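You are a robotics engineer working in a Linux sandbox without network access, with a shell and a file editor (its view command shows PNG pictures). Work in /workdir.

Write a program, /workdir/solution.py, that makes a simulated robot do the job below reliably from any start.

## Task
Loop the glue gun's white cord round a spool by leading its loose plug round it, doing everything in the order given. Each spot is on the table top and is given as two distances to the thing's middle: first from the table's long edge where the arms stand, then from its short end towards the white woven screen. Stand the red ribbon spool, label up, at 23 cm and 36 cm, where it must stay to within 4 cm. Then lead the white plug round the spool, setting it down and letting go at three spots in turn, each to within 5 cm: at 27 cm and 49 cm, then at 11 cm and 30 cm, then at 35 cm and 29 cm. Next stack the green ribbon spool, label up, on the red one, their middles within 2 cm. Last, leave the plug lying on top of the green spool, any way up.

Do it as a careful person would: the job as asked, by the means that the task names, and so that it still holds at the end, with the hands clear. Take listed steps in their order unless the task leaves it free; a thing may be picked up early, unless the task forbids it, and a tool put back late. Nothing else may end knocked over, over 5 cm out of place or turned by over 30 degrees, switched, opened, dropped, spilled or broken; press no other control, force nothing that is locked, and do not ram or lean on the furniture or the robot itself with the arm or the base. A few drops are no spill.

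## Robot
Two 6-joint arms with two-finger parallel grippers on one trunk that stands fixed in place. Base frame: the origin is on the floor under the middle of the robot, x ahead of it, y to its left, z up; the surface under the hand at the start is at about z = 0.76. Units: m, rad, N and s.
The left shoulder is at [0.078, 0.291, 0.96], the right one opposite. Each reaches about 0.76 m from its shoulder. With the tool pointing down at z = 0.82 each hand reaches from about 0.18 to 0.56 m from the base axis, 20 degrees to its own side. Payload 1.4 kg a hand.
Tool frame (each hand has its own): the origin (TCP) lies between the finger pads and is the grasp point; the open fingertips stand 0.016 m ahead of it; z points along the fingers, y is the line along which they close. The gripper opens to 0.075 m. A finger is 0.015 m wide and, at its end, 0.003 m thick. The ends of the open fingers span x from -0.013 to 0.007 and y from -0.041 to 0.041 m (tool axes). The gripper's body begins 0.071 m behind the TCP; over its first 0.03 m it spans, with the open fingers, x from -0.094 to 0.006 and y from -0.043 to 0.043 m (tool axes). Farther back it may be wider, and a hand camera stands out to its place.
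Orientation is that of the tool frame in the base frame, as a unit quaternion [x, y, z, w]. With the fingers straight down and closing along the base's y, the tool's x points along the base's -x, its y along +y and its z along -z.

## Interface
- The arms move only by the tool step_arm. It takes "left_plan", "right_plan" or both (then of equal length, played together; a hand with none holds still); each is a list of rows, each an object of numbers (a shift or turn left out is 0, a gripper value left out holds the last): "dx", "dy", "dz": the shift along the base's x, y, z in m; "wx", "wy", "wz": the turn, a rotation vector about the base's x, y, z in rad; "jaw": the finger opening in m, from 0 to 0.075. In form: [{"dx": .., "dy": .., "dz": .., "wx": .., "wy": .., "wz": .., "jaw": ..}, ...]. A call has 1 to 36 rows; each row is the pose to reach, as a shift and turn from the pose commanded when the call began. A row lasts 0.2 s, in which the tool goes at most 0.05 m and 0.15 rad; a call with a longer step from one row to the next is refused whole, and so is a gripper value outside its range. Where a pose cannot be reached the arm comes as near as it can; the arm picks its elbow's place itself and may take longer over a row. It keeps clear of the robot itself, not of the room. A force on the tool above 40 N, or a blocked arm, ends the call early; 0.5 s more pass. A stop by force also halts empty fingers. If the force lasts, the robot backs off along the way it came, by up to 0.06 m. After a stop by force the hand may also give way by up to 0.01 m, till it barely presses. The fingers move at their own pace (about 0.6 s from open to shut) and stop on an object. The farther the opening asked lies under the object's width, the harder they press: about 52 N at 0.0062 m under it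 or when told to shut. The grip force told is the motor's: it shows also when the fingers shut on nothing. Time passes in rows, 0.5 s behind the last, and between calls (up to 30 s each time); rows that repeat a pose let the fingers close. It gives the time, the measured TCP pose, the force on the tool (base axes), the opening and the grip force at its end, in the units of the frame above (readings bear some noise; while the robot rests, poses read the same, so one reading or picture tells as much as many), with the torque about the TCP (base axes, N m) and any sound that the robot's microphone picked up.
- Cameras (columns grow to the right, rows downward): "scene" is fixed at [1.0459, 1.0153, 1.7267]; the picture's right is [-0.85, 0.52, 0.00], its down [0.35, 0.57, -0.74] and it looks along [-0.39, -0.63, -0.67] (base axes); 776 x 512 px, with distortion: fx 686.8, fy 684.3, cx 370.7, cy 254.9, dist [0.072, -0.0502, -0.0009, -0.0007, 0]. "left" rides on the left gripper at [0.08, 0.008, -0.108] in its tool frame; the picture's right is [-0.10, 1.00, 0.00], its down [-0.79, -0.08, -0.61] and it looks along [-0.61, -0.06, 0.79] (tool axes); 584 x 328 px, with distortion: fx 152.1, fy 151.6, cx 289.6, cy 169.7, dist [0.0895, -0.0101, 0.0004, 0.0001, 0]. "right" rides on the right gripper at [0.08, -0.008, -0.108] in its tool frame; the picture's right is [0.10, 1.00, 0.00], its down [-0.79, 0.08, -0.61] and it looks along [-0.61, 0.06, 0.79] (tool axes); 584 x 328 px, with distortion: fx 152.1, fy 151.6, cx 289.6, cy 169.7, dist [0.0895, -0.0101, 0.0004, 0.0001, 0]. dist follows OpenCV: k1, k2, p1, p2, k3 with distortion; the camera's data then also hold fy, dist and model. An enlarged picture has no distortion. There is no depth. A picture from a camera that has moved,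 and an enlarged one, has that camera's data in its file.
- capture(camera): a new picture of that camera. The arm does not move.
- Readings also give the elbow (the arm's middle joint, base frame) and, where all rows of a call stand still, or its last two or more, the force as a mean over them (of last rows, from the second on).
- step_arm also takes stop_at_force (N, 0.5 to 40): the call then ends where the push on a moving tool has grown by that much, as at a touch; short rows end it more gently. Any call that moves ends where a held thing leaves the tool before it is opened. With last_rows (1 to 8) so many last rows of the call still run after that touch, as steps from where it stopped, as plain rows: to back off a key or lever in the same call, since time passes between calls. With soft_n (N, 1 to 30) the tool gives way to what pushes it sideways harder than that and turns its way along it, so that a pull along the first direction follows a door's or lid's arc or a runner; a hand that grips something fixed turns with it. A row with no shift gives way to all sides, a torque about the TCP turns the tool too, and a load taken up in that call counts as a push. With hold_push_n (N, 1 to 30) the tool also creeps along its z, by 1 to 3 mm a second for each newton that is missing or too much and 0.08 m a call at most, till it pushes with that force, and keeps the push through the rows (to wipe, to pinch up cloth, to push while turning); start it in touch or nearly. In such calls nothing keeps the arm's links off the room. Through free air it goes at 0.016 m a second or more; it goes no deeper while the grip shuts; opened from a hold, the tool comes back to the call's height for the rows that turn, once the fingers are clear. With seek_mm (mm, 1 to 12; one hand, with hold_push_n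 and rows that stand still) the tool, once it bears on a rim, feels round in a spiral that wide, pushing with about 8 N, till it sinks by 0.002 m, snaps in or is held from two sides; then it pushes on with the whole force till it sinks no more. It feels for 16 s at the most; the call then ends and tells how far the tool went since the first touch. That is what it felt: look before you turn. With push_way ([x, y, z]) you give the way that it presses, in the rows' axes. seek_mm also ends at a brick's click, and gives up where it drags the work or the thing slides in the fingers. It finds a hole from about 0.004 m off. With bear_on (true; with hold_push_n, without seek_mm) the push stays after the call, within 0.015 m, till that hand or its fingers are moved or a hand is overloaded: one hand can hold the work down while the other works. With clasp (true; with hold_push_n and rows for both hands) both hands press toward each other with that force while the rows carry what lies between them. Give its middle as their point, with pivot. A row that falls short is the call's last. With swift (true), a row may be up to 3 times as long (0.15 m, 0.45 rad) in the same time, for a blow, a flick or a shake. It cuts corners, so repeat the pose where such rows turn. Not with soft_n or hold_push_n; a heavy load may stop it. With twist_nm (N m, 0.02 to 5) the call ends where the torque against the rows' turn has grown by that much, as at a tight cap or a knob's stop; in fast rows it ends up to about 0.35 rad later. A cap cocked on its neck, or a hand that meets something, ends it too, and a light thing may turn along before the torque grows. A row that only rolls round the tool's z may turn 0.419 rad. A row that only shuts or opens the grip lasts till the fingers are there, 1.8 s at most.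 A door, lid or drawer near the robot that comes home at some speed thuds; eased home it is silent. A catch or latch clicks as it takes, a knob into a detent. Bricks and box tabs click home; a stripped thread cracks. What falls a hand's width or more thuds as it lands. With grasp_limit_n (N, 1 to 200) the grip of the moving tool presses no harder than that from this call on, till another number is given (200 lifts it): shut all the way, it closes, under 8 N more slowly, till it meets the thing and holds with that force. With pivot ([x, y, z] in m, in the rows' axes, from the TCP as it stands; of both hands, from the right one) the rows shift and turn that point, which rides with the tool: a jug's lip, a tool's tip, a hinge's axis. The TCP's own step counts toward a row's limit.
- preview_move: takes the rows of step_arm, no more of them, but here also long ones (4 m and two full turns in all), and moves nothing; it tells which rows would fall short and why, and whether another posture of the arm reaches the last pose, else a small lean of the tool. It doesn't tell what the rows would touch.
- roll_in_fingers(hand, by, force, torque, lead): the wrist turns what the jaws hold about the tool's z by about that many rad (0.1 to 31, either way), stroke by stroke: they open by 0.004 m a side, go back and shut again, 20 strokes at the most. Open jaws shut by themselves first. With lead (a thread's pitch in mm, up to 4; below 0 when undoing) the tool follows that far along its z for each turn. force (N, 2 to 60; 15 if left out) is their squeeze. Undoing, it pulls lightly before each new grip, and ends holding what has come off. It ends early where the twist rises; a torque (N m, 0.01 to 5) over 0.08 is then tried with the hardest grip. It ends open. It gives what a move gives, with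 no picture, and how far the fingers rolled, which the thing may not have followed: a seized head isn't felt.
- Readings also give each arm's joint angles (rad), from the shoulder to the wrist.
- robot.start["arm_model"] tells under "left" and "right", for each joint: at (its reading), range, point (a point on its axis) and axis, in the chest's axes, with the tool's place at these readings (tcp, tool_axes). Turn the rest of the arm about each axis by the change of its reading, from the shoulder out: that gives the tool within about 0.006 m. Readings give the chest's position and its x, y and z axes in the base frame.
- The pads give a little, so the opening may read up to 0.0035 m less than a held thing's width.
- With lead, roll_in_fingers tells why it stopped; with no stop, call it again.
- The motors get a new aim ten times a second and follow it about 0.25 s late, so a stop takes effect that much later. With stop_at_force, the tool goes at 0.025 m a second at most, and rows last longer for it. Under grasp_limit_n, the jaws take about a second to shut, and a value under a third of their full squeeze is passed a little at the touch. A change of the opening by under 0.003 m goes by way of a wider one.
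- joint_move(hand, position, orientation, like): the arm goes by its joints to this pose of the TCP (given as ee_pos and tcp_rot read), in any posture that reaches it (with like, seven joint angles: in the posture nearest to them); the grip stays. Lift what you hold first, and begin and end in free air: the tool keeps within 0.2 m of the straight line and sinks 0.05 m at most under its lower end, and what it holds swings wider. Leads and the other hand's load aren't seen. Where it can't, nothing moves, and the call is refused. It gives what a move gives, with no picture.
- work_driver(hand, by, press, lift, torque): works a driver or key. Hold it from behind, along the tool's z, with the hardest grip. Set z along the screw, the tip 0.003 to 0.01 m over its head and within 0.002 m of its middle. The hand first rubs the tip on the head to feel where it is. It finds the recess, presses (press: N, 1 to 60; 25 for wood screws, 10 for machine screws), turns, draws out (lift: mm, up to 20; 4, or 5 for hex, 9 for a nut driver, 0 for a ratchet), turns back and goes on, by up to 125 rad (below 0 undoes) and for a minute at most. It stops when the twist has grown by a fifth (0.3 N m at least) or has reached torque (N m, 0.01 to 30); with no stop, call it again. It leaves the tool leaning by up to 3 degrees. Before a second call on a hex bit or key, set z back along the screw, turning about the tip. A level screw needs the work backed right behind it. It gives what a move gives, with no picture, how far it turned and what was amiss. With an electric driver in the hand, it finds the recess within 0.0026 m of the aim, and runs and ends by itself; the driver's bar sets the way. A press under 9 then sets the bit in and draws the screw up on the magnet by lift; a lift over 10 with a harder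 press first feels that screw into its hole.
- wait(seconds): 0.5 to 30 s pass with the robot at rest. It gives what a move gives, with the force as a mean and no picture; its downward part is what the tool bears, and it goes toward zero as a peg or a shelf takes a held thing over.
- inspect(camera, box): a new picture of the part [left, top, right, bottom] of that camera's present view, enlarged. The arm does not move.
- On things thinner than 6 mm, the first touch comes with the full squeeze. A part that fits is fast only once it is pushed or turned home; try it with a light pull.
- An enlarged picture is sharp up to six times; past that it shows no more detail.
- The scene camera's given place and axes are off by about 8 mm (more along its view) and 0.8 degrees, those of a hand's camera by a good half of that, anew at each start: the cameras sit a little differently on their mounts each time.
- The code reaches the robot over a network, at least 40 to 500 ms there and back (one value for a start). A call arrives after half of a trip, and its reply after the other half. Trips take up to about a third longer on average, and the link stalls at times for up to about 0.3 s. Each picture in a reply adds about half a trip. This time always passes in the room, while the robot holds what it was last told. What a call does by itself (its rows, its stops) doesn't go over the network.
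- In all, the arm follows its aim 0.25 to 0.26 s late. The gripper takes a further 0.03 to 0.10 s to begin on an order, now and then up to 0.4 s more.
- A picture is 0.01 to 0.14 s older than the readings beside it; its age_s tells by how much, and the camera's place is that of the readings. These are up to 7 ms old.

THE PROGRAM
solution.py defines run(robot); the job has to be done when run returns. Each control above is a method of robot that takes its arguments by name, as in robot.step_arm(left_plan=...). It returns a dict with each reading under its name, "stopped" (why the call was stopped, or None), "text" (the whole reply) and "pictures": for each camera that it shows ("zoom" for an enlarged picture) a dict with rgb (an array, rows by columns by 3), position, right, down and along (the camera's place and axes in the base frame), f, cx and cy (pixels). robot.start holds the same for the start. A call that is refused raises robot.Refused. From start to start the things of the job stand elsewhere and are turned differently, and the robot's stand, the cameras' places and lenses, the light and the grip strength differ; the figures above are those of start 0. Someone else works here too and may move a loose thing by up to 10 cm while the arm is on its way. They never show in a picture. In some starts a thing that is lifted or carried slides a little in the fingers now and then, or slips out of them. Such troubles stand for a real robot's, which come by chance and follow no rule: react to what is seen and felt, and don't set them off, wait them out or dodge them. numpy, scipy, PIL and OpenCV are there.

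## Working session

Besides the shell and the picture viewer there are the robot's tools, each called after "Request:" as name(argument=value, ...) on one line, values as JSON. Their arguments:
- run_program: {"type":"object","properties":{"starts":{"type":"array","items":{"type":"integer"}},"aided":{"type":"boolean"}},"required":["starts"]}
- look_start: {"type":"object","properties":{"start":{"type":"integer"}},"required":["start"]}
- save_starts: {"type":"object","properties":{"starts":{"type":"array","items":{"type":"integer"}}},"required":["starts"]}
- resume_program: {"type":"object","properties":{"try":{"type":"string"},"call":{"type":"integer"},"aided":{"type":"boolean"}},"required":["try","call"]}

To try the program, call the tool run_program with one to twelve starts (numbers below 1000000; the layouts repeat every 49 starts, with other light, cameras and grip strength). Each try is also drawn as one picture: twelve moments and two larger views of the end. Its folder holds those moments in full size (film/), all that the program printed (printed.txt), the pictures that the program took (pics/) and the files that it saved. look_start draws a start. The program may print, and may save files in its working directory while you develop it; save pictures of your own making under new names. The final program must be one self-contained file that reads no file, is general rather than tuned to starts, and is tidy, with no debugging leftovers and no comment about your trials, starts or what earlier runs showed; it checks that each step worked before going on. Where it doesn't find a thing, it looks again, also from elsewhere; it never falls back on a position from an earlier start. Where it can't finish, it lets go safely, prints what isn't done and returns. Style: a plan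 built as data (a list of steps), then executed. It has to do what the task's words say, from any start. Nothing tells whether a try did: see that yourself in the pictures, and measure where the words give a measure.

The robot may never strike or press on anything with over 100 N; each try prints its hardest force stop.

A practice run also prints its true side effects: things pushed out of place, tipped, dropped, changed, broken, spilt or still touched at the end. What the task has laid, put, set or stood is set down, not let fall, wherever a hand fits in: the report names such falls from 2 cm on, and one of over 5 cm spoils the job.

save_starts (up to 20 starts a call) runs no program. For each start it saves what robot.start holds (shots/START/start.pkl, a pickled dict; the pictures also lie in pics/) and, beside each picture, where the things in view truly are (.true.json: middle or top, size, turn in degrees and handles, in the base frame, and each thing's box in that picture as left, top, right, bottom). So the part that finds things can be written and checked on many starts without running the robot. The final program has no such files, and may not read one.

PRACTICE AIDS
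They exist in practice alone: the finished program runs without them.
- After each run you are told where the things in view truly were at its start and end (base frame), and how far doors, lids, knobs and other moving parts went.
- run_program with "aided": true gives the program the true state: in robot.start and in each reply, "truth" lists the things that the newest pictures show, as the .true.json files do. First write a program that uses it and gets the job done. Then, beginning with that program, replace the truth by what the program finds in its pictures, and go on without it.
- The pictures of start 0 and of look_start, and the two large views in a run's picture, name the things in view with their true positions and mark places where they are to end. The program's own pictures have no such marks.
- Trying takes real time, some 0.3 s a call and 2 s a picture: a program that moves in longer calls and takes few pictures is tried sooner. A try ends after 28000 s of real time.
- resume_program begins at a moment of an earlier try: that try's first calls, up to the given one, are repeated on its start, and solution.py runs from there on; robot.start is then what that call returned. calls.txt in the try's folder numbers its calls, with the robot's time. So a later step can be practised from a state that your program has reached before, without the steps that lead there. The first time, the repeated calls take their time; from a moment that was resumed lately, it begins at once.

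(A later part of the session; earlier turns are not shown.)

View /workdir/dev/a.png

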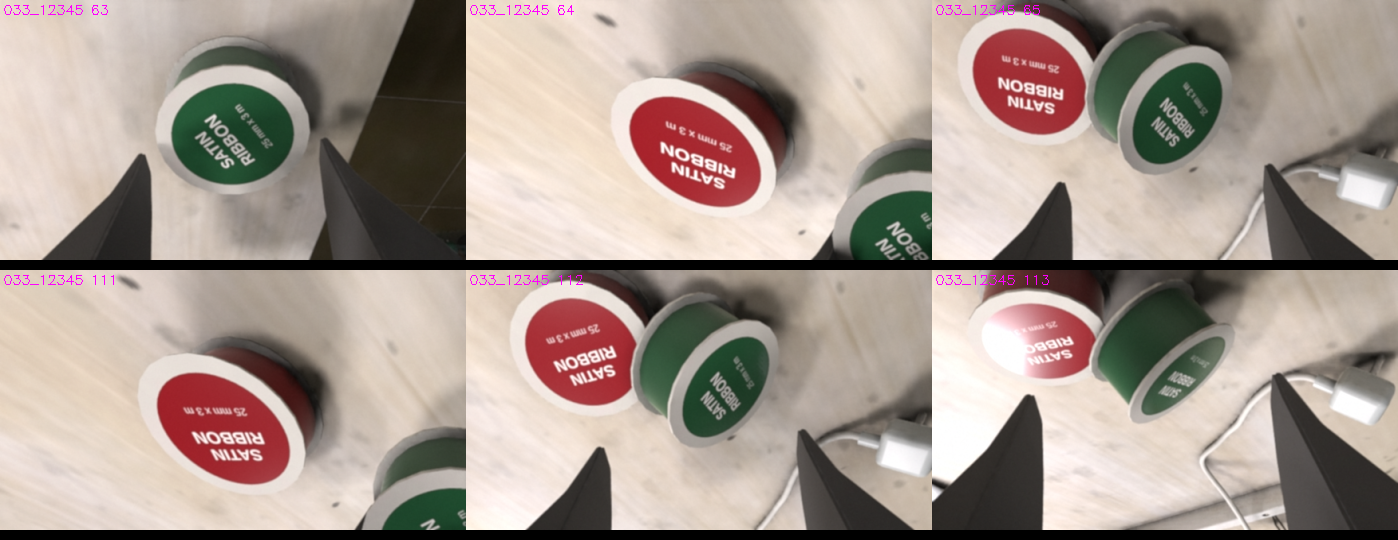

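```bash
cd /workdir; ls; ls src dev; wc -l src/*; cat build.sh final.py
```

```text
build.sh
dev
final.py
pics
runs
shots
solution.py
solution_v30.py
src
src_v20
src_v24
src_v26
src_v29
src_v32
start0
sur
dev:
a.png
b.png
bench.pkl
bias.py
br2.py
brief.py
c_plug_old.py
cal.py
cal2.py
cam.py
cand.pkl
cand.py
cord.py
ed.py
exp1.py
exp2.py
exp3.py
exp4.py
exp5.py
exp6.py
far.py
far2.py
fd.py
feat.pkl
feat.py
fits.py
fp.py
gr.py
gz.py
ih.py
kin.py
lay.py
learn.py
lib0.py
lib1.py
lib2.py
loop1.py
m0.png
m1.png
m2.png
m2.py
m3.png
mk.py
mont.py
off.py
off2.py
old18.py
pb.py
pb2.py
ph.py
pk.py
plugset.py
probe.py
reach.py
rec.py
ref.pkl
resume.py
s0_left.png
s0_right.png
s0_scene.png
s1.py
sb.py
sb2.py
sb3.py
sb4.py
sc.py
sheet.py
spres.pkl
spset.pkl
spset.py
stages.py
t.py
tb.py
top.py
tp.py
tp2.py
tp3.py
tp4.py
tp5.py
truthplug.py
ts.py
tv.py
whole.py
x.py
zb.py

src:
a_head.py
b_view.py
c_plug.py
d_arm.py
e_job.py
   63 src/a_head.py
  230 src/b_view.py
  232 src/c_plug.py
  276 src/d_arm.py
  615 src/e_job.py
 1416 total
#!/bin/bash
# usage: build.sh dev/expN.py
cd /workdir
cat src/a_head.py src/b_view.py $(ls src/c_*.py 2>/dev/null) src/d_arm.py src/e_job.py dev/rec.py "$@" > solution.py
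python3 -c "import ast;ast.parse(open('solution.py').read())"
"""Builds the tidy solution.py from src/."""
import re, ast
parts = []
for f in ("a_head", "b_view", "c_plug", "d_arm", "e_job"):
    text = open(f"/workdir/src/{f}.py").read()
    lines = [l for l in text.split("\n") if not re.match(r"\s*note\w*\(", l) and not l.rstrip().endswith("# DEV")]
    parts.append("\n".join(lines).strip("\n"))
out = "\n\n\n".join(parts) + "\n"
ast.parse(out)
assert "note" not in out and "DEV" not in out
open("/workdir/solution.py", "w").write(out)
print(len(out.split("\n")), "lines; longest", max(map(len, out.split("\n"))))
```

```bash
cd /workdir; cat src/e_job.py
```

```text
# ---------------------------------------------------------------- the job

SPOOL_GRIP, SPOOL_FORCE = 0.011, 20  # how far under its top a spool is gripped, and how hard
PLUG_GRIP, PLUG_FORCE, PLUG_WIDTHS = np.array([-0.003, 0.0, 0.0]), 30, (0.018, 0.06)
STACK_Z = TABLE_Z + 2 * SPOOL_HEIGHT
Carry = namedtuple("Carry", "cost hand grasp rots")


class Unfinished(Exception):
    """A step could not be done."""


def clearance(pos, rot, obstacles):
    """Least distance from the open hand to the table and to upright cylinders, less a margin that grows behind the fingers."""
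    outline = hand_outline(OPEN)
    points, behind = pos[..., None, :] + outline @ np.swapaxes(rot, -1, -2), np.maximum(-outline[:, 2], 0)
    least = points[..., 2] - TABLE_Z - 0.1 * behind
    for top, radius in obstacles:
        margin = 0.006 + np.minimum(0.3 * behind, 0.02)
        least = np.minimum(least, outside(gap(points, top) - radius, points[..., 2] - top[2]) - margin)
    return least.min(-1)


def strain(hand, pos, rot, obstacles):
    """How awkward these poses are for a hand: 0 if easy, 10 or more if it can't take them."""
    spare = hand.reach.spare(pos, rot)
    cost = np.where(spare > 0.004, 20 * np.maximum(0.03 - spare, 0), 10.0)
    cost += 100 * np.maximum(0.002 - clearance(pos, rot, obstacles), 0)
    return cost + 100 * np.maximum(0.015 - hand.reach.room(pos, rot), 0)


def back_off(rot):
    """The way out from a grip: back along the fingers and a little upwards."""
    return 0.02 * UP - 0.035 * rot[..., 2]


class Workplace:
    """The two hands, the table's measures and what is known of the things on it."""

    def __init__(self, robot):
        self.link = Link(robot)
        self.hands = [Hand(self.link, name) for name in ("left", "right")]
        self.corner = self.table_axes = None
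        self.spools, self.plug, self.failed_grasps = {}, None, []

    def mistrust(self, hand, rot):
        """A cost for orientations like those in which this hand has lately failed to grip."""
        return sum(0.7 * ((rot * old).sum((-1, -2)) > 2.8) for user, old in self.failed_grasps if user is hand)

    def spot(self, from_edge, from_end, height=0.0):
        return self.corner + np.array([from_edge, from_end]) @ self.table_axes + height * UP

    def obstacles(self, but=None):
        found = [(top, SPOOL_RADIUS) for colour, top in self.spools.items() if colour != but]
        if self.plug and but != "plug":
            found.append((self.plug.centre + 0.015 * UP, 0.025))
        return found

    def nearer_hand(self, point):
        return min(self.hands, key=lambda hand: gap(hand.reach.base, point))

    def park(self, hand):
        place = at_height(hand.reach.base * [1, 1.5, 1] + [0.16, 0, 0], 1.0)
        if np.linalg.norm(hand.aim[0] - place) > 0.05:
            hand.travel(place, hand.reach.facing(place, 0.2), OPEN)

    def take_turn(self, hand):
        for other in self.hands:
            if other is not hand:
                self.park(other)

    def clear_hands(self):
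        """Set down and let go of whatever is still held, and take both hands out of the way."""
        for hand in self.hands:
            if PLUG_WIDTHS[0] < hand.opening() < OPEN - 0.003:
                hand.touch_down(TABLE_Z + 0.026, 0.012)
                hand.set_jaw(OPEN)
            self.park(hand)

    def overlook(self, hand, point, side=0.0):
        """Bring a hand to where its camera looks steeply down on a point that lies so far to its side."""
        pitch, roll, ahead = grid(np.arange(-0.2, 1.1, 0.1), np.arange(-1.2, 1.21, 0.3), (0.02, 0.035))
        rots = tool_rotation(heading(point - hand.reach.base), pitch, 0.0, roll)
        pos = point - np.einsum("nij,jn->ni", rots, np.broadcast_arrays(ahead, side, 0.096))
        pos[:, 2] = np.maximum(pos[:, 2], max([TABLE_Z] + [top[2] for top, _ in self.obstacles()]) + 0.05)
        steepness = unit(pos + rots @ hand.mount[0] - point)[:, 2]
        best = np.argmin(strain(hand, pos, rots, []) - 5 * steepness + 0.4 * abs(roll) + 2 * np.maximum(-pitch, 0))
        self.take_turn(hand)
        hand.travel(pos[best], rots[best], OPEN)

    def measure_edge(self, hand, inward, places):
        """Find an edge from above, looking along it, then measure it with the fingers close over it."""
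        along = np.cross(UP, inward) * (1 if inward[1] else -1)
        rot = tool_rotation(heading(along), 0.0, 0.0, 0.0)
        for place in places:
            hand.travel(place, rot, OPEN)
            hand.look(hand.pose()[0], 0.05)
            rough = table_edge(hand.look(), inward, place + 0.1 * along, 0.25)
            if rough is None:
                continue
            over = place - rough[1] * ((place - rough[0]) @ rough[1] - 0.04)
            hand.travel(at_height(over, TABLE_Z + 0.06), rot)
            hand.look(hand.pose()[0], 0.05)
            edge = table_edge(hand.look(), inward, over + 0.03 * along, 0.14)
            if edge is not None:
                return over - edge[1] * ((over - edge[0]) @ edge[1]), edge[1]
        raise Unfinished("the table's edges were not found")

    def measure_table(self):
        hand = self.hands[0]
        self.take_turn(hand)
        places = np.array([[0.4, 0.4, 0.95], [0.34, 0.52, 0.98], [0.45, 0.3, 0.98]])
        on_end, from_end = self.measure_edge(hand, -np.eye(3)[1], places)
        places = on_end * [0, 1, 0] + np.array([[0.28, -0.33, 0.95], [0.34, -0.25, 1.0], [0.24, -0.4, 1.0]])
        on_edge, inward = self.measure_edge(hand, np.eye(3)[0], places)
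        inward = unit(inward + np.cross(UP, from_end))
        self.table_axes = np.array([inward, np.cross(inward, UP)])
        self.corner = at_height(on_edge + self.table_axes[1] * ((on_end - on_edge) @ self.table_axes[1]), TABLE_Z)
        note("corner", self.corner, np.degrees(heading(inward)))


class SpoolWork(Workplace):
    """Finding and moving the spools."""

    def search_views(self):
        """Pictures of the whole work place: the fixed camera's first, then the hands' from several places."""
        yield View(self.link.robot.capture(camera="scene")["pictures"]["scene"])
        for spot in ((0.2, 0.6), (0.22, 0.3), (0.34, 0.5), (0.3, 0.15), (0.12, 0.45), (0.3, 0.75)):
            place = self.spot(*spot, 0.19)
            hand = self.nearer_hand(place)
            self.take_turn(hand)
            hand.travel(place, hand.reach.facing(place, 0.15), OPEN)
            yield hand.look()

    def search_spool(self, colour):
        """Look for a spool from one place after another, and make sure of it from close by."""
        for view in self.search_views():
            rough = spot_spool(view, colour, self.spot(0.27, 0.45, SPOOL_HEIGHT), (0.3, 0.45))
            if rough is not None:
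                hand = self.nearer_hand(rough)
                self.overlook(hand, rough)
                self.spools[colour] = rough
                if self.see_spool(hand, colour, wide=True) is not None:
                    return
        raise Unfinished(f"the {colour} spool was not found")

    def see_spool(self, hand, colour, wide=False):
        """Measure a spool with the hand camera where it stands now: the middle of its top, or None if it is lost."""
        last = self.spools.pop(colour)
        for attempt in range(wide, 2):
            guess = spot_spool(hand.look(), colour, last, 0.16) if attempt else last
            for _ in range(2):
                top = None if guess is None else measure_spool(hand.look(guess, 0.06), colour, guess)
                note_spool(self, hand, colour, top)
                if top is not None and gap(top, guess) < 0.025:
                    self.spools[colour] = top
                    return top
                guess = top
        return None

    def study_spool(self, hand, colour):
        """Take a hand over a spool and measure it; search for it if it is not there."""
        for _ in range(3):
            if colour not in self.spools:
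                self.search_spool(colour)
            self.overlook(hand, self.spools[colour])
            if self.see_spool(hand, colour) is not None:
                return self.spools[colour]
        raise Unfinished(f"the {colour} spool could not be measured")

    def match_hands(self, colour):
        """Let both hands measure one spool, and take it that the truth lies between their measures."""
        for _ in range(3):
            tops = np.array([self.study_spool(hand, colour) for hand in self.hands[::-1]])
            if gap(*tops) < 0.05:
                self.spools[colour] = tops.mean(0)
                for hand, top in zip(self.hands[::-1], tops):
                    hand.correct((top - tops.mean(0)) * FLAT)
                note("bias", *[hand.bias for hand in self.hands])
                return
        raise Unfinished("the two hands' measures do not agree")

    def plan_spool(self, colour, goal):
        """The hand and its orientations for taking the spool and for standing its top at goal, or None."""
        best = (5.0, None)
        lean, toward = np.meshgrid(np.arange(0, 0.9, 0.04), np.arange(-1.2, 1.21, 0.15), indexing="ij")
        for hand in self.hands:
            ends = []
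            for top in (self.spools[colour], goal):
                rot = tool_rotation(heading(top - hand.reach.base) + toward, lean, 0.0, 0.0)
                pos = top - SPOOL_GRIP * UP + np.zeros_like(rot[..., 0])
                others = [other for other in self.obstacles(colour) if gap(other[0], top) > 0.03]
                cost = 0.4 * abs(toward) + np.maximum(*(strain(hand, pos + z * UP, rot, others) for z in (0.0, 0.05)))
                cost += 10 * (hand.reach.spare(pos + 0.04 * UP, rot) < 0.012) + self.mistrust(hand, rot)
                ends.append((cost.min(1), rot[np.arange(len(rot)), cost.argmin(1)]))
            total = ends[0][0] + ends[1][0] + lean[:, 0] + gap(self.spools[colour], hand.reach.base)
            if total.min() < best[0]:
                best = (total.min(), (hand, ends[0][1][total.argmin()], ends[1][1][total.argmin()]))
        return best[1]

    def hover_over(self, hand, colour, rot):
        """Measure a spool from just above with the hand so turned; True if it is about where it was thought."""
        thought = self.spools[colour]
        self.take_turn(hand)
        hand.travel(thought + 0.05 * UP, rot, OPEN)
        top = self.see_spool(hand, colour)
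        return top is not None and gap(top, thought) < 0.04

    def take_spool(self, hand, colour, rot):
        """Try to grip a spool, and keep in mind how that went; True if the hand holds it."""
        held = self.hover_over(hand, colour, rot) and self.grip_spool(hand, colour, rot)
        self.failed_grasps = [] if held else self.failed_grasps + [(hand, rot)]
        return held

    def grip_spool(self, hand, colour, rot):
        """Centre the open fingers over the spool, lower them round it and shut them; True if they hold it."""
        planned = top = self.spools[colour]
        if hand.reach.spare(top + np.outer([-SPOOL_GRIP, 0.03], UP), np.array([rot, rot])).min() < 0.01:
            return False
        for _ in range(5):
            hover = top + 0.028 * UP
            if np.linalg.norm(hover - hand.pose()[0]) > 0.012:
                hand.follow([(hover, rot)], 0.015)
            hand.settle(hover, rot, (0.004, 0.0008, 0.005))
            top = self.see_spool(hand, colour)
            if top is None or gap(top, planned) > 0.03:
                return False
            off = (top - hand.pose()[0]) * FLAT @ rot
            if abs(off[1]) < 0.0013 and abs(off[0]) < 0.005:
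                break
        if abs(off[1]) > 0.0025 or abs(off[0]) > 0.008:
            return False
        grip = top - SPOOL_GRIP * UP
        hand.shift((grip - hand.pose()[0]) * UP, 0.008)
        for _ in range(3):
            short = (grip - hand.pose()[0])[2]
            if short > -0.003 or hand.aim[0][2] < grip[2] - 0.018:
                break
            hand.shift(short * UP)
        note("  at", hand.pose()[0] - grip, off)
        if hand.pose()[0][2] < grip[2] + 0.008:
            if hand.set_jaw(0.0, SPOOL_FORCE) and hand.opening() > 2 * SPOOL_RADIUS - 0.006:
                note("  opening", hand.opening())
                return True
            note("  opening BAD", hand.opening())
            hand.set_jaw(OPEN)
        hand.follow([(top + 0.05 * UP, rot)], 0.015)
        return False

    def carry_spool(self, hand, colour, goal, put, base=None):
        """Carry the gripped spool no higher than need be and stand it with its top at goal.

        A spool that it is to stand on is looked at on the way; if that has moved, this one is stood beside it.
        """
        start, (pos, rot) = self.spools[colour], hand.pose()
        held = rot.T @ (start - pos)
        passed = [top[2] for top, radius in self.obstacles(colour) if gap_to_way(top, start, goal) < radius + 0.055]
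        lift = max(start[2], goal[2], *np.add(passed, SPOOL_HEIGHT)) + 0.02 - start[2] + pos[2]
        hand.follow([(at_height(pos, lift), hand.aim[1])], 0.015)
        if base and gap(start, goal) > 0.12:
            beside = goal + 0.1 * put[:, 1] * np.sign((start - goal) @ put[:, 1]) - 0.04 * put[:, 0]
            if hand.follow([(at_height(beside, lift), put)], 0.02):
                top = self.see_spool(hand, base)
                if top is None or gap(top, goal) > 0.03:
                    goal = start
        end = goal - put @ held
        if hand.opening() > SPOOL_RADIUS:
            hand.follow([(at_height(end, lift), put)], 0.02)
        if hand.opening() > SPOOL_RADIUS:
            hand.settle(at_height(end, lift), put, (0.003, 0.003, 0.01))
            hand.touch_down(end[2], 0.009)
        hand.set_jaw(OPEN)
        pos, rot = hand.pose()
        self.spools[colour] = at_height(pos + rot @ held, goal[2])
        hand.follow([(hand.aim[0] + 0.075 * UP, hand.aim[1])], 0.012)
        return self.see_spool(hand, colour)

    def stand_spool(self, colour, spot, tolerance):
        """Move a spool until it is seen to stand at a spot; from one hand to the other if neither reaches both ends."""
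        goal = self.spot(*spot, SPOOL_HEIGHT)
        for _ in range(8):
            if colour not in self.spools:
                self.search_spool(colour)
            if gap(self.spools[colour], goal) < tolerance and abs(self.spools[colour] - goal)[2] < SPOOL_HEIGHT / 2:
                return gap(self.spools[colour], goal)
            relays = [self.spot(a, b, SPOOL_HEIGHT) for a in (0.2, 0.12) for b in (0.36, 0.26, 0.46)]
            free = [relay for relay in relays if all(gap(relay, top) > 0.09 for top, _ in self.obstacles())]
            plans = ((target, self.plan_spool(colour, target)) for target in [goal] + free)
            target, plan = next((pair for pair in plans if pair[1]), (None, None))
            if plan is None:
                raise Unfinished(f"the {colour} spool is out of reach")
            hand, take, put = plan
            note("PLAN", colour, hand.name, np.degrees(np.arccos(np.clip(-take[2, 2], -1, 1))))
< truncated lines 294-367 >
...      note_plugs(self, "PLUG", second, agreed)
        agreed = [plug for plug in agreed if plug and not any(
            gap(plug.centre, top) < SPOOL_RADIUS and plug.centre[2] < top[2] - 0.02 for top in self.spools.values())]
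        if agreed:
            self.plug, self.plug_seen_by = max(agreed, key=lambda plug: plug.score), hand
        return bool(agreed)

    def search_plug(self, hand=None):
        """Look for the plug where it was last, then over the table outwards from there."""
        last = self.plug.centre if self.plug else self.spot(0.4, 0.48, 0.025)
        if self.plug and self.locate_plug(hand or self.nearer_hand(last), last, 0.05):
            return
        spots = [self.spot(a, b, 0.025) for a, b in zip(*grid(np.arange(0.06, 0.55, 0.12), np.arange(0.06, 0.85, 0.12)))]
        tops = [top + 0.025 * UP for top in self.spools.values()]
        for spot in sorted([at_height(last, TABLE_Z + 0.025)] + spots + tops, key=lambda spot: gap(spot, last)):
            if self.locate_plug(self.nearer_hand(spot), spot, 0.08):
                return
        raise Unfinished("the plug was not found")

    def find_things(self):
        self.search_spool("green")
        self.search_spool("red")
        self.search_plug()
        self.plug_start, self.plug_seen_by = self.plug.centre, None

    def plug_grip(self):
        """The point at which to grip the plug as it lies, and the level direction in which the fingers close."""
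        _, centre, rot = self.plug
        side = unit(np.cross(UP, rot[:, 1]) if abs(rot[2, 1]) < 0.7 else max(rot.T[::2], key=lambda a: -abs(a[2])) * FLAT)
        middle = centre + side * (plug_extent(rot, side) - plug_extent(rot, -side)) / 2
        return middle + UP * np.clip(0.028 - plug_extent(rot, -UP), 0.0, 0.012), side

    def plug_way(self, places):
        """The grip's places for carrying the plug: up from where it lies, then a little above each of these."""
        grip = self.plug_grip()[0]
        first = at_height(grip, max(places[0][2], self.plug_level()))
        return np.array([first, *places]) + (grip[2] - self.plug_level() + 0.018) * UP

    def plan_carry(self, hand, places, turns):
        """The best grasp and orientations for carrying the plug over these places, turning it as told."""
        (grip, side), way, obstacles = self.plug_grip(), self.plug_way(places), self.obstacles("plug")
        flip, lean = grid([0, np.pi], np.arange(-1.2, 1.21, 0.1))
        square = tool_rotation(heading(side) + np.pi / 2 + flip, 0, 0, 0)
        square = Rotation.from_rotvec(np.outer(lean, side)).as_matrix() @ square
        twist, tip = grid(np.arange(-0.5, 0.51, 0.1), np.arange(-0.8, 0.81, 0.1))
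        skews = Rotation.from_rotvec(np.outer(twist, UP) + np.outer(tip, np.cross(side, UP)))
        grasps = skews.as_matrix()[None] @ square[:, None]
        pos = grip - grasps @ PLUG_GRIP + max(TABLE_Z - self.plug_level(), 0.0) * UP
        take = np.maximum(*(strain(hand, pos + part * back_off(grasps), grasps, obstacles) for part in (0.0, 0.8)))
        take += skews.magnitude() + 2 * np.maximum(skews.magnitude() - 0.3, 0) + self.mistrust(hand, grasps)

        extra = np.arange(-2.4, 2.41, 0.15)
        angles = np.r_[0.0, turns] + np.outer(extra, np.linspace(0, 1, len(way) + 1)[1:])
        rots = turn_z(angles)[None] @ square[:, None, None]
        strains = strain(hand, way - rots @ PLUG_GRIP, rots, obstacles)
        put = strains[..., -1] + 0.1 * np.minimum(strains[..., :-1], 3).sum(-1) + 0.8 * extra ** 2
        rolls = hand.reach.wrist_angles(way - rots @ PLUG_GRIP, rots)[..., 3]
        put += np.where((abs(np.diff(rolls)) < 2.5).all(-1), 0.0, np.inf)
        jump = abs(hand.reach.wrist_angles(pos, grasps)[..., 3, None] - rolls[:, None, :, 0]) > 2.5
        total = np.where(jump, np.inf, take[:, :, None] + put[:, None] + 0.4 * abs(lean)[:, None, None])
        i, j, k = np.unravel_index(total.argmin(), total.shape)
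        note("  plan", hand.name, total.min(), np.degrees([lean[i], twist[j], tip[j], extra[k]]).round())
        return Carry(total.min(), hand, grasps[i, j], rots[i, k])

    def choose_carry(self, places, turns):
        """The easiest carry by either hand, planned on that hand's own measure of the plug."""
        if self.plug_seen_by is None:
            self.search_plug()
        carries = [self.plan_carry(hand, places, turns) for hand in self.hands]
        for carry in sorted(carries, key=lambda carry: carry.cost + 0.2 * (carry.hand is not self.plug_seen_by)):
            if carry.hand is not self.plug_seen_by:
                self.search_plug(carry.hand)
                carry = self.plan_carry(carry.hand, places, turns)
            if carry.cost < 10:
                return carry
        raise Unfinished("the plug is out of reach")

    def follow_plug(self, hand, within, doubt):
        """Renew the plug's place from where the hand stands now; True if it shows there, lying as before."""
        view = hand.look(self.plug.centre, within + 0.035)
        plug = track_plug(view, self.plug, within, self.plug_level())
        note_plug(self, "TRACK", view, plug)
        if plug.score < PLUG_FAINT / 2 or angle_between(plug.rot, self.plug.rot) > min(0.15 + 3 * plug.score, 0.6):
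            return False
        self.plug = self.plug._replace(centre=view.nearest(plug.centre, self.plug.centre, np.array(doubt), 0.007))
        return True

    def grip_plug(self, hand, rot):
        """Bring the fingers round the plug's body, feel for the table beside it and shut them; True if they hold it."""
        def hover(distance):
            grip = self.plug_grip()[0] - rot @ PLUG_GRIP
            return at_height(grip, max(grip[2], level - tips + 0.001)) + distance * back_off(rot)

        planned, level, self.plug_seen_by = self.plug.centre, self.plug_level(), None
        tips = (hand_outline(OPEN) @ rot.T)[:, 2].min()
        self.take_turn(hand)
        hand.travel(hover(1.5), rot, OPEN)
        seen = self.follow_plug(hand, 0.04, (0.011, 0.011, 0.013))
        if not (seen or self.plug_missed) or gap(self.plug.centre, planned) > 0.035:
            self.plug_missed = not seen
            return False
        self.plug_missed = False
        hand.follow([(hover(0.8), rot)], spare=0.003)
        hand.settle(hover(0.8), rot, (0.005, 0.004, 0.006), 3)
        if level < TABLE_Z + 0.015:
            level = np.clip((TABLE_Z + self.plug_level()) / 2, TABLE_Z - 0.01, TABLE_Z + 0.01)
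            hand.shift(at_height(hover(0.0), level + 0.018 - tips) - hand.pose()[0])
            level = min(hand.touch_down(level + 0.005 - tips, 0.012, 0.014) + tips, TABLE_Z + 0.024)
        self.plug = self.plug._replace(centre=self.plug.centre + (level - 0.002 - self.plug_level()) * UP)
        self.follow_plug(hand, 0.025, (0.008, 0.008, 0.004))
        hand.shift(hover(0.0) - hand.pose()[0])
        hand.settle(hover(0.0), rot, (0.003, 0.004, 0.003), 3)
        shut = hand.set_jaw(0.0, PLUG_FORCE)
        note("  opening", hand.opening(), hand.pose()[0] - hover(0.0), "level", level - TABLE_Z)
        if shut and PLUG_WIDTHS[0] < hand.opening() < PLUG_WIDTHS[1]:
            note_inhand(self, hand, "grip")
            return True
        self.failed_grasps.append((hand, rot))
        self.let_go(hand)
        return False

    def let_go(self, hand):
        """Open the fingers slowly, so that the plug settles between them, and draw them back."""
        if hand.opening() > PLUG_WIDTHS[0]:
            hand.send([{"jaw": opening} for opening in np.repeat(np.arange(hand.opening() + 0.004, OPEN, 0.004), 2).tolist() + [OPEN]])
        hand.set_jaw(OPEN)
        hand.follow([(hand.aim[0] + 1.7 * back_off(hand.aim[1]), hand.aim[1])])

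    def pass_over(self, hand, pose):
        """Take the hand that holds the plug to a pose, rising on the way as far as it must to miss the spools."""
        (pos, rot), rises = hand.way([pose], 0.02), np.arange(0, 0.1, 0.005)
        free = clearance(pos + rises[:, None, None] * UP, rot, self.obstacles("plug")) > 0.002
        hand.follow(list(zip(pos + np.outer(ndimage.maximum_filter1d(rises[free.argmax(0)], 3), UP), rot)), 0.025)

    def carry_plug(self, carry, places):
        """Carry the plug over these places and set it down at the last; returns how many of them it got to."""
        hand, reached = carry.hand, -1
        if not self.grip_plug(hand, carry.grasp):
            return 0
        way = self.plug_way(places)
        hand.shift((0.02 + 3 * hand.play()) * UP)
        for pose in zip(way - carry.rots @ PLUG_GRIP + np.outer(np.arange(len(way)) == 0, 3 * hand.play() * UP), carry.rots):
            self.pass_over(hand, pose)
            note_way(self, hand, reached + 1, pose)
            if hand.opening() < PLUG_WIDTHS[0]:
                self.plug = self.plug._replace(centre=at_height(hand.pose()[0], TABLE_Z + 0.025))
                break
            reached += 1
        else:
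            self.failed_grasps = []
            hand.settle(*pose, (0.004, 0.004, 0.01), 2)
            note_inhand(self, hand, "over")
            hand.touch_down(pose[0][2] - 0.018, 0.01)
            self.plug = self.plug._replace(centre=at_height(hand.pose()[0], places[-1][2] + 0.025))
        note_held(self, hand)
        self.let_go(hand)
        return max(reached, 0)

    def lead_plug(self, spot, route):
        """Lead the plug along a route (spots, heights and turns in degrees) until it is seen lying at the spot."""
        goal = self.spot(*spot)
        places, turns = [self.spot(*row[:3]) for row in route], np.radians([row[3] for row in route])
        for attempt in range(12):
            carry = self.choose_carry(places, turns)
            done = self.carry_plug(carry, places)
            self.search_plug(carry.hand)
            miss = (goal - self.plug.centre) * FLAT
            note("  miss", miss)
            if done < len(places):
                places, turns = places[done:], turns[done:] - np.r_[0, turns][done]
            elif gap(miss, 0.0) < min(0.025 + 0.004 * attempt, 0.04) and self.plug_level() < TABLE_Z + 0.02:
                if self.easy_heading is None:
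                    self.easy_heading = heading(self.plug.rot[:, 1]) - 0.35
                return gap(miss, 0.0)
            else:
                lift = (0.06 if gap_to_way(self.spools["red"], self.plug.centre, goal) < 0.07 else 0.0) * UP
                places, turns = [goal + 0.03 * unit(miss) + lift, goal + 0.012 * unit(miss)], np.zeros(2)
        raise Unfinished("the plug would not stay at its spot")

    def plug_on_top(self, within):
        top = self.spools["green"]
        return gap(self.plug.centre, top) < within and self.plug.centre[2] > top[2] - 0.012

    def plug_stays(self, hand):
        """True if the plug is seen on the green spool or, where it can't be made out, hides much of its label."""
        found = self.locate_plug(hand, self.plug.centre, 0.04)
        top = self.see_spool(hand, "green")
        if top is None:
            top = self.study_spool(hand, "green")
        note("  on top?", self.plug.centre - top, self.plug_level(), found, label_hidden(hand.look(top, 0.06), "green", top))
        return self.plug_on_top(0.03) if found else label_hidden(hand.look(top, 0.06), "green", top) > 0.25

    def lay_plug(self, spot, aside, rest):
        """Lay the plug on the stack, after drawing slack into the cord, until it is seen to stay there."""
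        for attempt in range(6):
            if self.plug_seen_by is None:
                self.search_plug()
            top = self.spools["green"]
            pull = unit((self.plug_start - top) * FLAT)
            turn = np.clip(wrap(self.easy_heading - heading(self.plug.rot[:, 1])), -0.8, 0.8) if attempt == 0 else 0.0
            sway = pull + (self.plug.rot[2, 2] > 0.7) * unit(turn_z(turn) @ self.plug.rot[:, 1] * FLAT)
            route = np.array([(self.plug.centre - top) * FLAT + 0.07 * UP, 0.1 * UP - 0.08 * pull, 0.01 * UP - 0.007 * sway, -0.007 * sway])
            carry = self.choose_carry(top + route, [0.0, turn, turn, turn])
            if self.plug_on_top(0.06) or self.hover_over(carry.hand, "green", carry.rots[-1]):
                self.carry_plug(carry, self.spools["green"] + route)
            self.study_spool(carry.hand, "green")
            offset = self.stack_offset(carry.hand)
            if offset is None or gap(offset, 0.0) > 0.017 or gap(self.spools["red"], self.spot(*spot)) > 0.036:
                self.search_plug()
                if "green" in self.spools and gap(self.plug.centre, self.spools["green"]) < 0.07:
                    self.lead_plug(rest, [(*rest, 0.1, 0), (*rest, 0.0, 0)])
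                self.stack_spools(spot, aside)
            elif self.plug_stays(carry.hand):
                return
        raise Unfinished("the plug would not stay on the green spool")


# Spots: from the table's long edge and from its short end. Routes add the plug's height and its turn in degrees.
# The springy cord would push the light spool off its spot, so the routes round it lift the cord clear of it.
RED_SPOT, HANDOVER_SPOT, ASIDE_SPOT = (0.23, 0.36), (0.16, 0.4), (0.24, 0.08)
PLUG_SPOTS = [(0.27, 0.49), (0.11, 0.30), (0.35, 0.29)]
PLAN = [
    ("measure the table", Job.measure_table, {}),
    ("find the spools and the plug", Job.find_things, {}),
    ("stand the green spool between the hands", Job.stand_spool, dict(colour="green", spot=HANDOVER_SPOT, tolerance=0.04)),
    ("match the hands' measures", Job.match_hands, dict(colour="green")),
    ("stand the green spool out of the cord's way", Job.stand_spool, dict(colour="green", spot=ASIDE_SPOT, tolerance=0.04)),
    ("stand the red spool at its spot", Job.stand_spool, dict(colour="red", spot=RED_SPOT, tolerance=0.012)),
    ("lead the plug to the first spot", Job.lead_plug, dict(spot=PLUG_SPOTS[0], route=[
        (0.31, 0.5, 0.01, 0), (0.2, 0.51, 0.01, -5), (0.26, 0.5, 0.0, -15)])),
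    ("lead the plug to the second spot", Job.lead_plug, dict(spot=PLUG_SPOTS[1], route=[
        (0.13, 0.45, 0.16, -10), (0.06, 0.28, 0.14, -25), (0.105, 0.3, 0.0, -25)])),
    ("lead the plug to the third spot", Job.lead_plug, dict(spot=PLUG_SPOTS[2], route=[
        (0.11, 0.28, 0.18, 0), (0.23, 0.21, 0.16, -5), (0.37, 0.27, 0.1, -10), (0.36, 0.285, 0.0, -10)])),
    ("stack the green spool on the red one", Job.stack_spools, dict(spot=RED_SPOT, aside=ASIDE_SPOT)),
    ("lay the plug on the green spool", Job.lay_plug, dict(spot=RED_SPOT, aside=ASIDE_SPOT, rest=PLUG_SPOTS[2])),
]


def run(robot):
    job = Job(robot)
    for done, (name, step, details) in enumerate(PLAN):
        try:
            miss = step(job, **details)
        except (Unfinished, robot.Refused) as trouble:
            print(f"Stopped: {trouble}. Not done: {'; '.join(left for left, _, _ in PLAN[done:])}.")
            break
        print(f"Done: {name}." if miss is None else f"Done: {name}, seen {100 * miss:.1f} cm off.")
    job.clear_hands()
```

```bash
cd /workdir; sed -n 288,372p src/e_job.py
```

```text
            plans = ((target, self.plan_spool(colour, target)) for target in [goal] + free)
            target, plan = next((pair for pair in plans if pair[1]), (None, None))
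            if plan is None:
                raise Unfinished(f"the {colour} spool is out of reach")
            hand, take, put = plan
            note("PLAN", colour, hand.name, np.degrees(np.arccos(np.clip(-take[2, 2], -1, 1))))
            if self.take_spool(hand, colour, take):
                self.carry_spool(hand, colour, target, put)
        raise Unfinished(f"the {colour} spool would not stand in its place")

    def stack_offset(self, hand):
        """From the green spool's middle to the red one's under it, seen aslant; None if they don't show so stacked."""
        for back in (0.06, 0.1):
            if "green" not in self.spools or self.spools["green"][2] < STACK_Z - 0.02:
                return None
            top = self.spools["green"]
            place = top + 0.05 * UP - back * unit((top - hand.reach.base) * FLAT)
            self.take_turn(hand)
            hand.travel(place, hand.reach.facing(place, 0.3), OPEN)
            if self.see_spool(hand, "green") is not None:
                foot = self.spools["green"] - (2 * SPOOL_HEIGHT - 0.003) * UP
                found = measure_foot(hand.look(foot + 0.02 * UP, 0.07), "red", foot)
                note_foot(self, foot, found)
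                if found is not None and gap(found, foot) < 0.04:
                    self.spools["red"] = self.spools["green"] + found - foot - SPOOL_HEIGHT * UP
                    return found - foot
        return None

    def stack_spools(self, spot, aside):
        """Stand the green spool on the red one at its spot, until they are seen to be so."""
        hand = self.hands[0]
        for attempt in range(7):
            offset = self.stack_offset(hand)
            if offset is not None and gap(self.spools["red"], self.spot(*spot)) < 0.032:
                if gap(offset, 0.0) < (0.011 if attempt < 3 else 0.016):
                    return gap(offset, 0.0)
                plan = self.plan_spool("green", self.spools["green"] + offset)
                if plan and self.take_spool(plan[0], "green", plan[1]):
                    self.carry_spool(plan[0], "green", self.spools["green"] + offset, plan[1])
                continue
            self.stand_spool("green", aside, 0.12)
            self.study_spool(hand, "red")
            self.stand_spool("red", spot, 0.015)
            plan = self.plan_spool("green", self.spools["red"] + SPOOL_HEIGHT * UP)
            if plan is None:
                self.stand_spool("green", aside, 0.03)
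            elif self.hover_over(plan[0], "red", plan[2]) and self.take_spool(plan[0], "green", plan[1]):
                base = "red" if attempt < 3 else None
                self.carry_spool(plan[0], "green", self.spools["red"] + SPOOL_HEIGHT * UP, plan[2], base)
        raise Unfinished("the green spool would not stand on the red one")


class Job(SpoolWork):
    """Finding and moving the plug, and the job as a whole."""

    def __init__(self, robot):
        super().__init__(robot)
        self.plug_seen_by = self.plug_start = self.easy_heading = None
        self.plug_missed = False

    def plug_level(self):
        return self.plug.centre[2] - plug_extent(self.plug.rot, -UP)

    def locate_plug(self, hand, guess, within):
        """Measure the plug from two sides with a hand's camera; True if both pictures show it near the guess."""
        levels = [TABLE_Z] + sorted(top[2] for top in self.spools.values() if gap(top, guess) < within + 0.02)[-1:]
        side, self.plug_seen_by = 0.07 * np.sign(hand.reach.base[1]), None
        self.overlook(hand, guess, -side)
        first = hand.look(guess, within + 0.035)
        found = [(level, find_plug(first, guess, within, level)) for level in levels]
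        note_plugs(self, "FIND", first, [plugs[0] for _, plugs in found])
        found = [(level, plugs) for level, plugs in found if plugs[0].score > PLUG_FAINT]
        if not found:
            return False
        middle = np.mean([plugs[0].centre for _, plugs in found], axis=0)
        self.overlook(hand, middle, side)
        second = hand.look(middle, 0.045 + 0.02 * len(found))
        agreed = [agreed_plug([first, second], [plugs, find_plug(second, plugs[0].centre, 0.03, level)], level)
                  for level, plugs in found]
        note_plugs(self, "PLUG", second, agreed)
        agreed = [plug for plug in agreed if plug and not any(
            gap(plug.centre, top) < SPOOL_RADIUS and plug.centre[2] < top[2] - 0.02 for top in self.spools.values())]
        if agreed:
            self.plug, self.plug_seen_by = max(agreed, key=lambda plug: plug.score), hand
        return bool(agreed)
```

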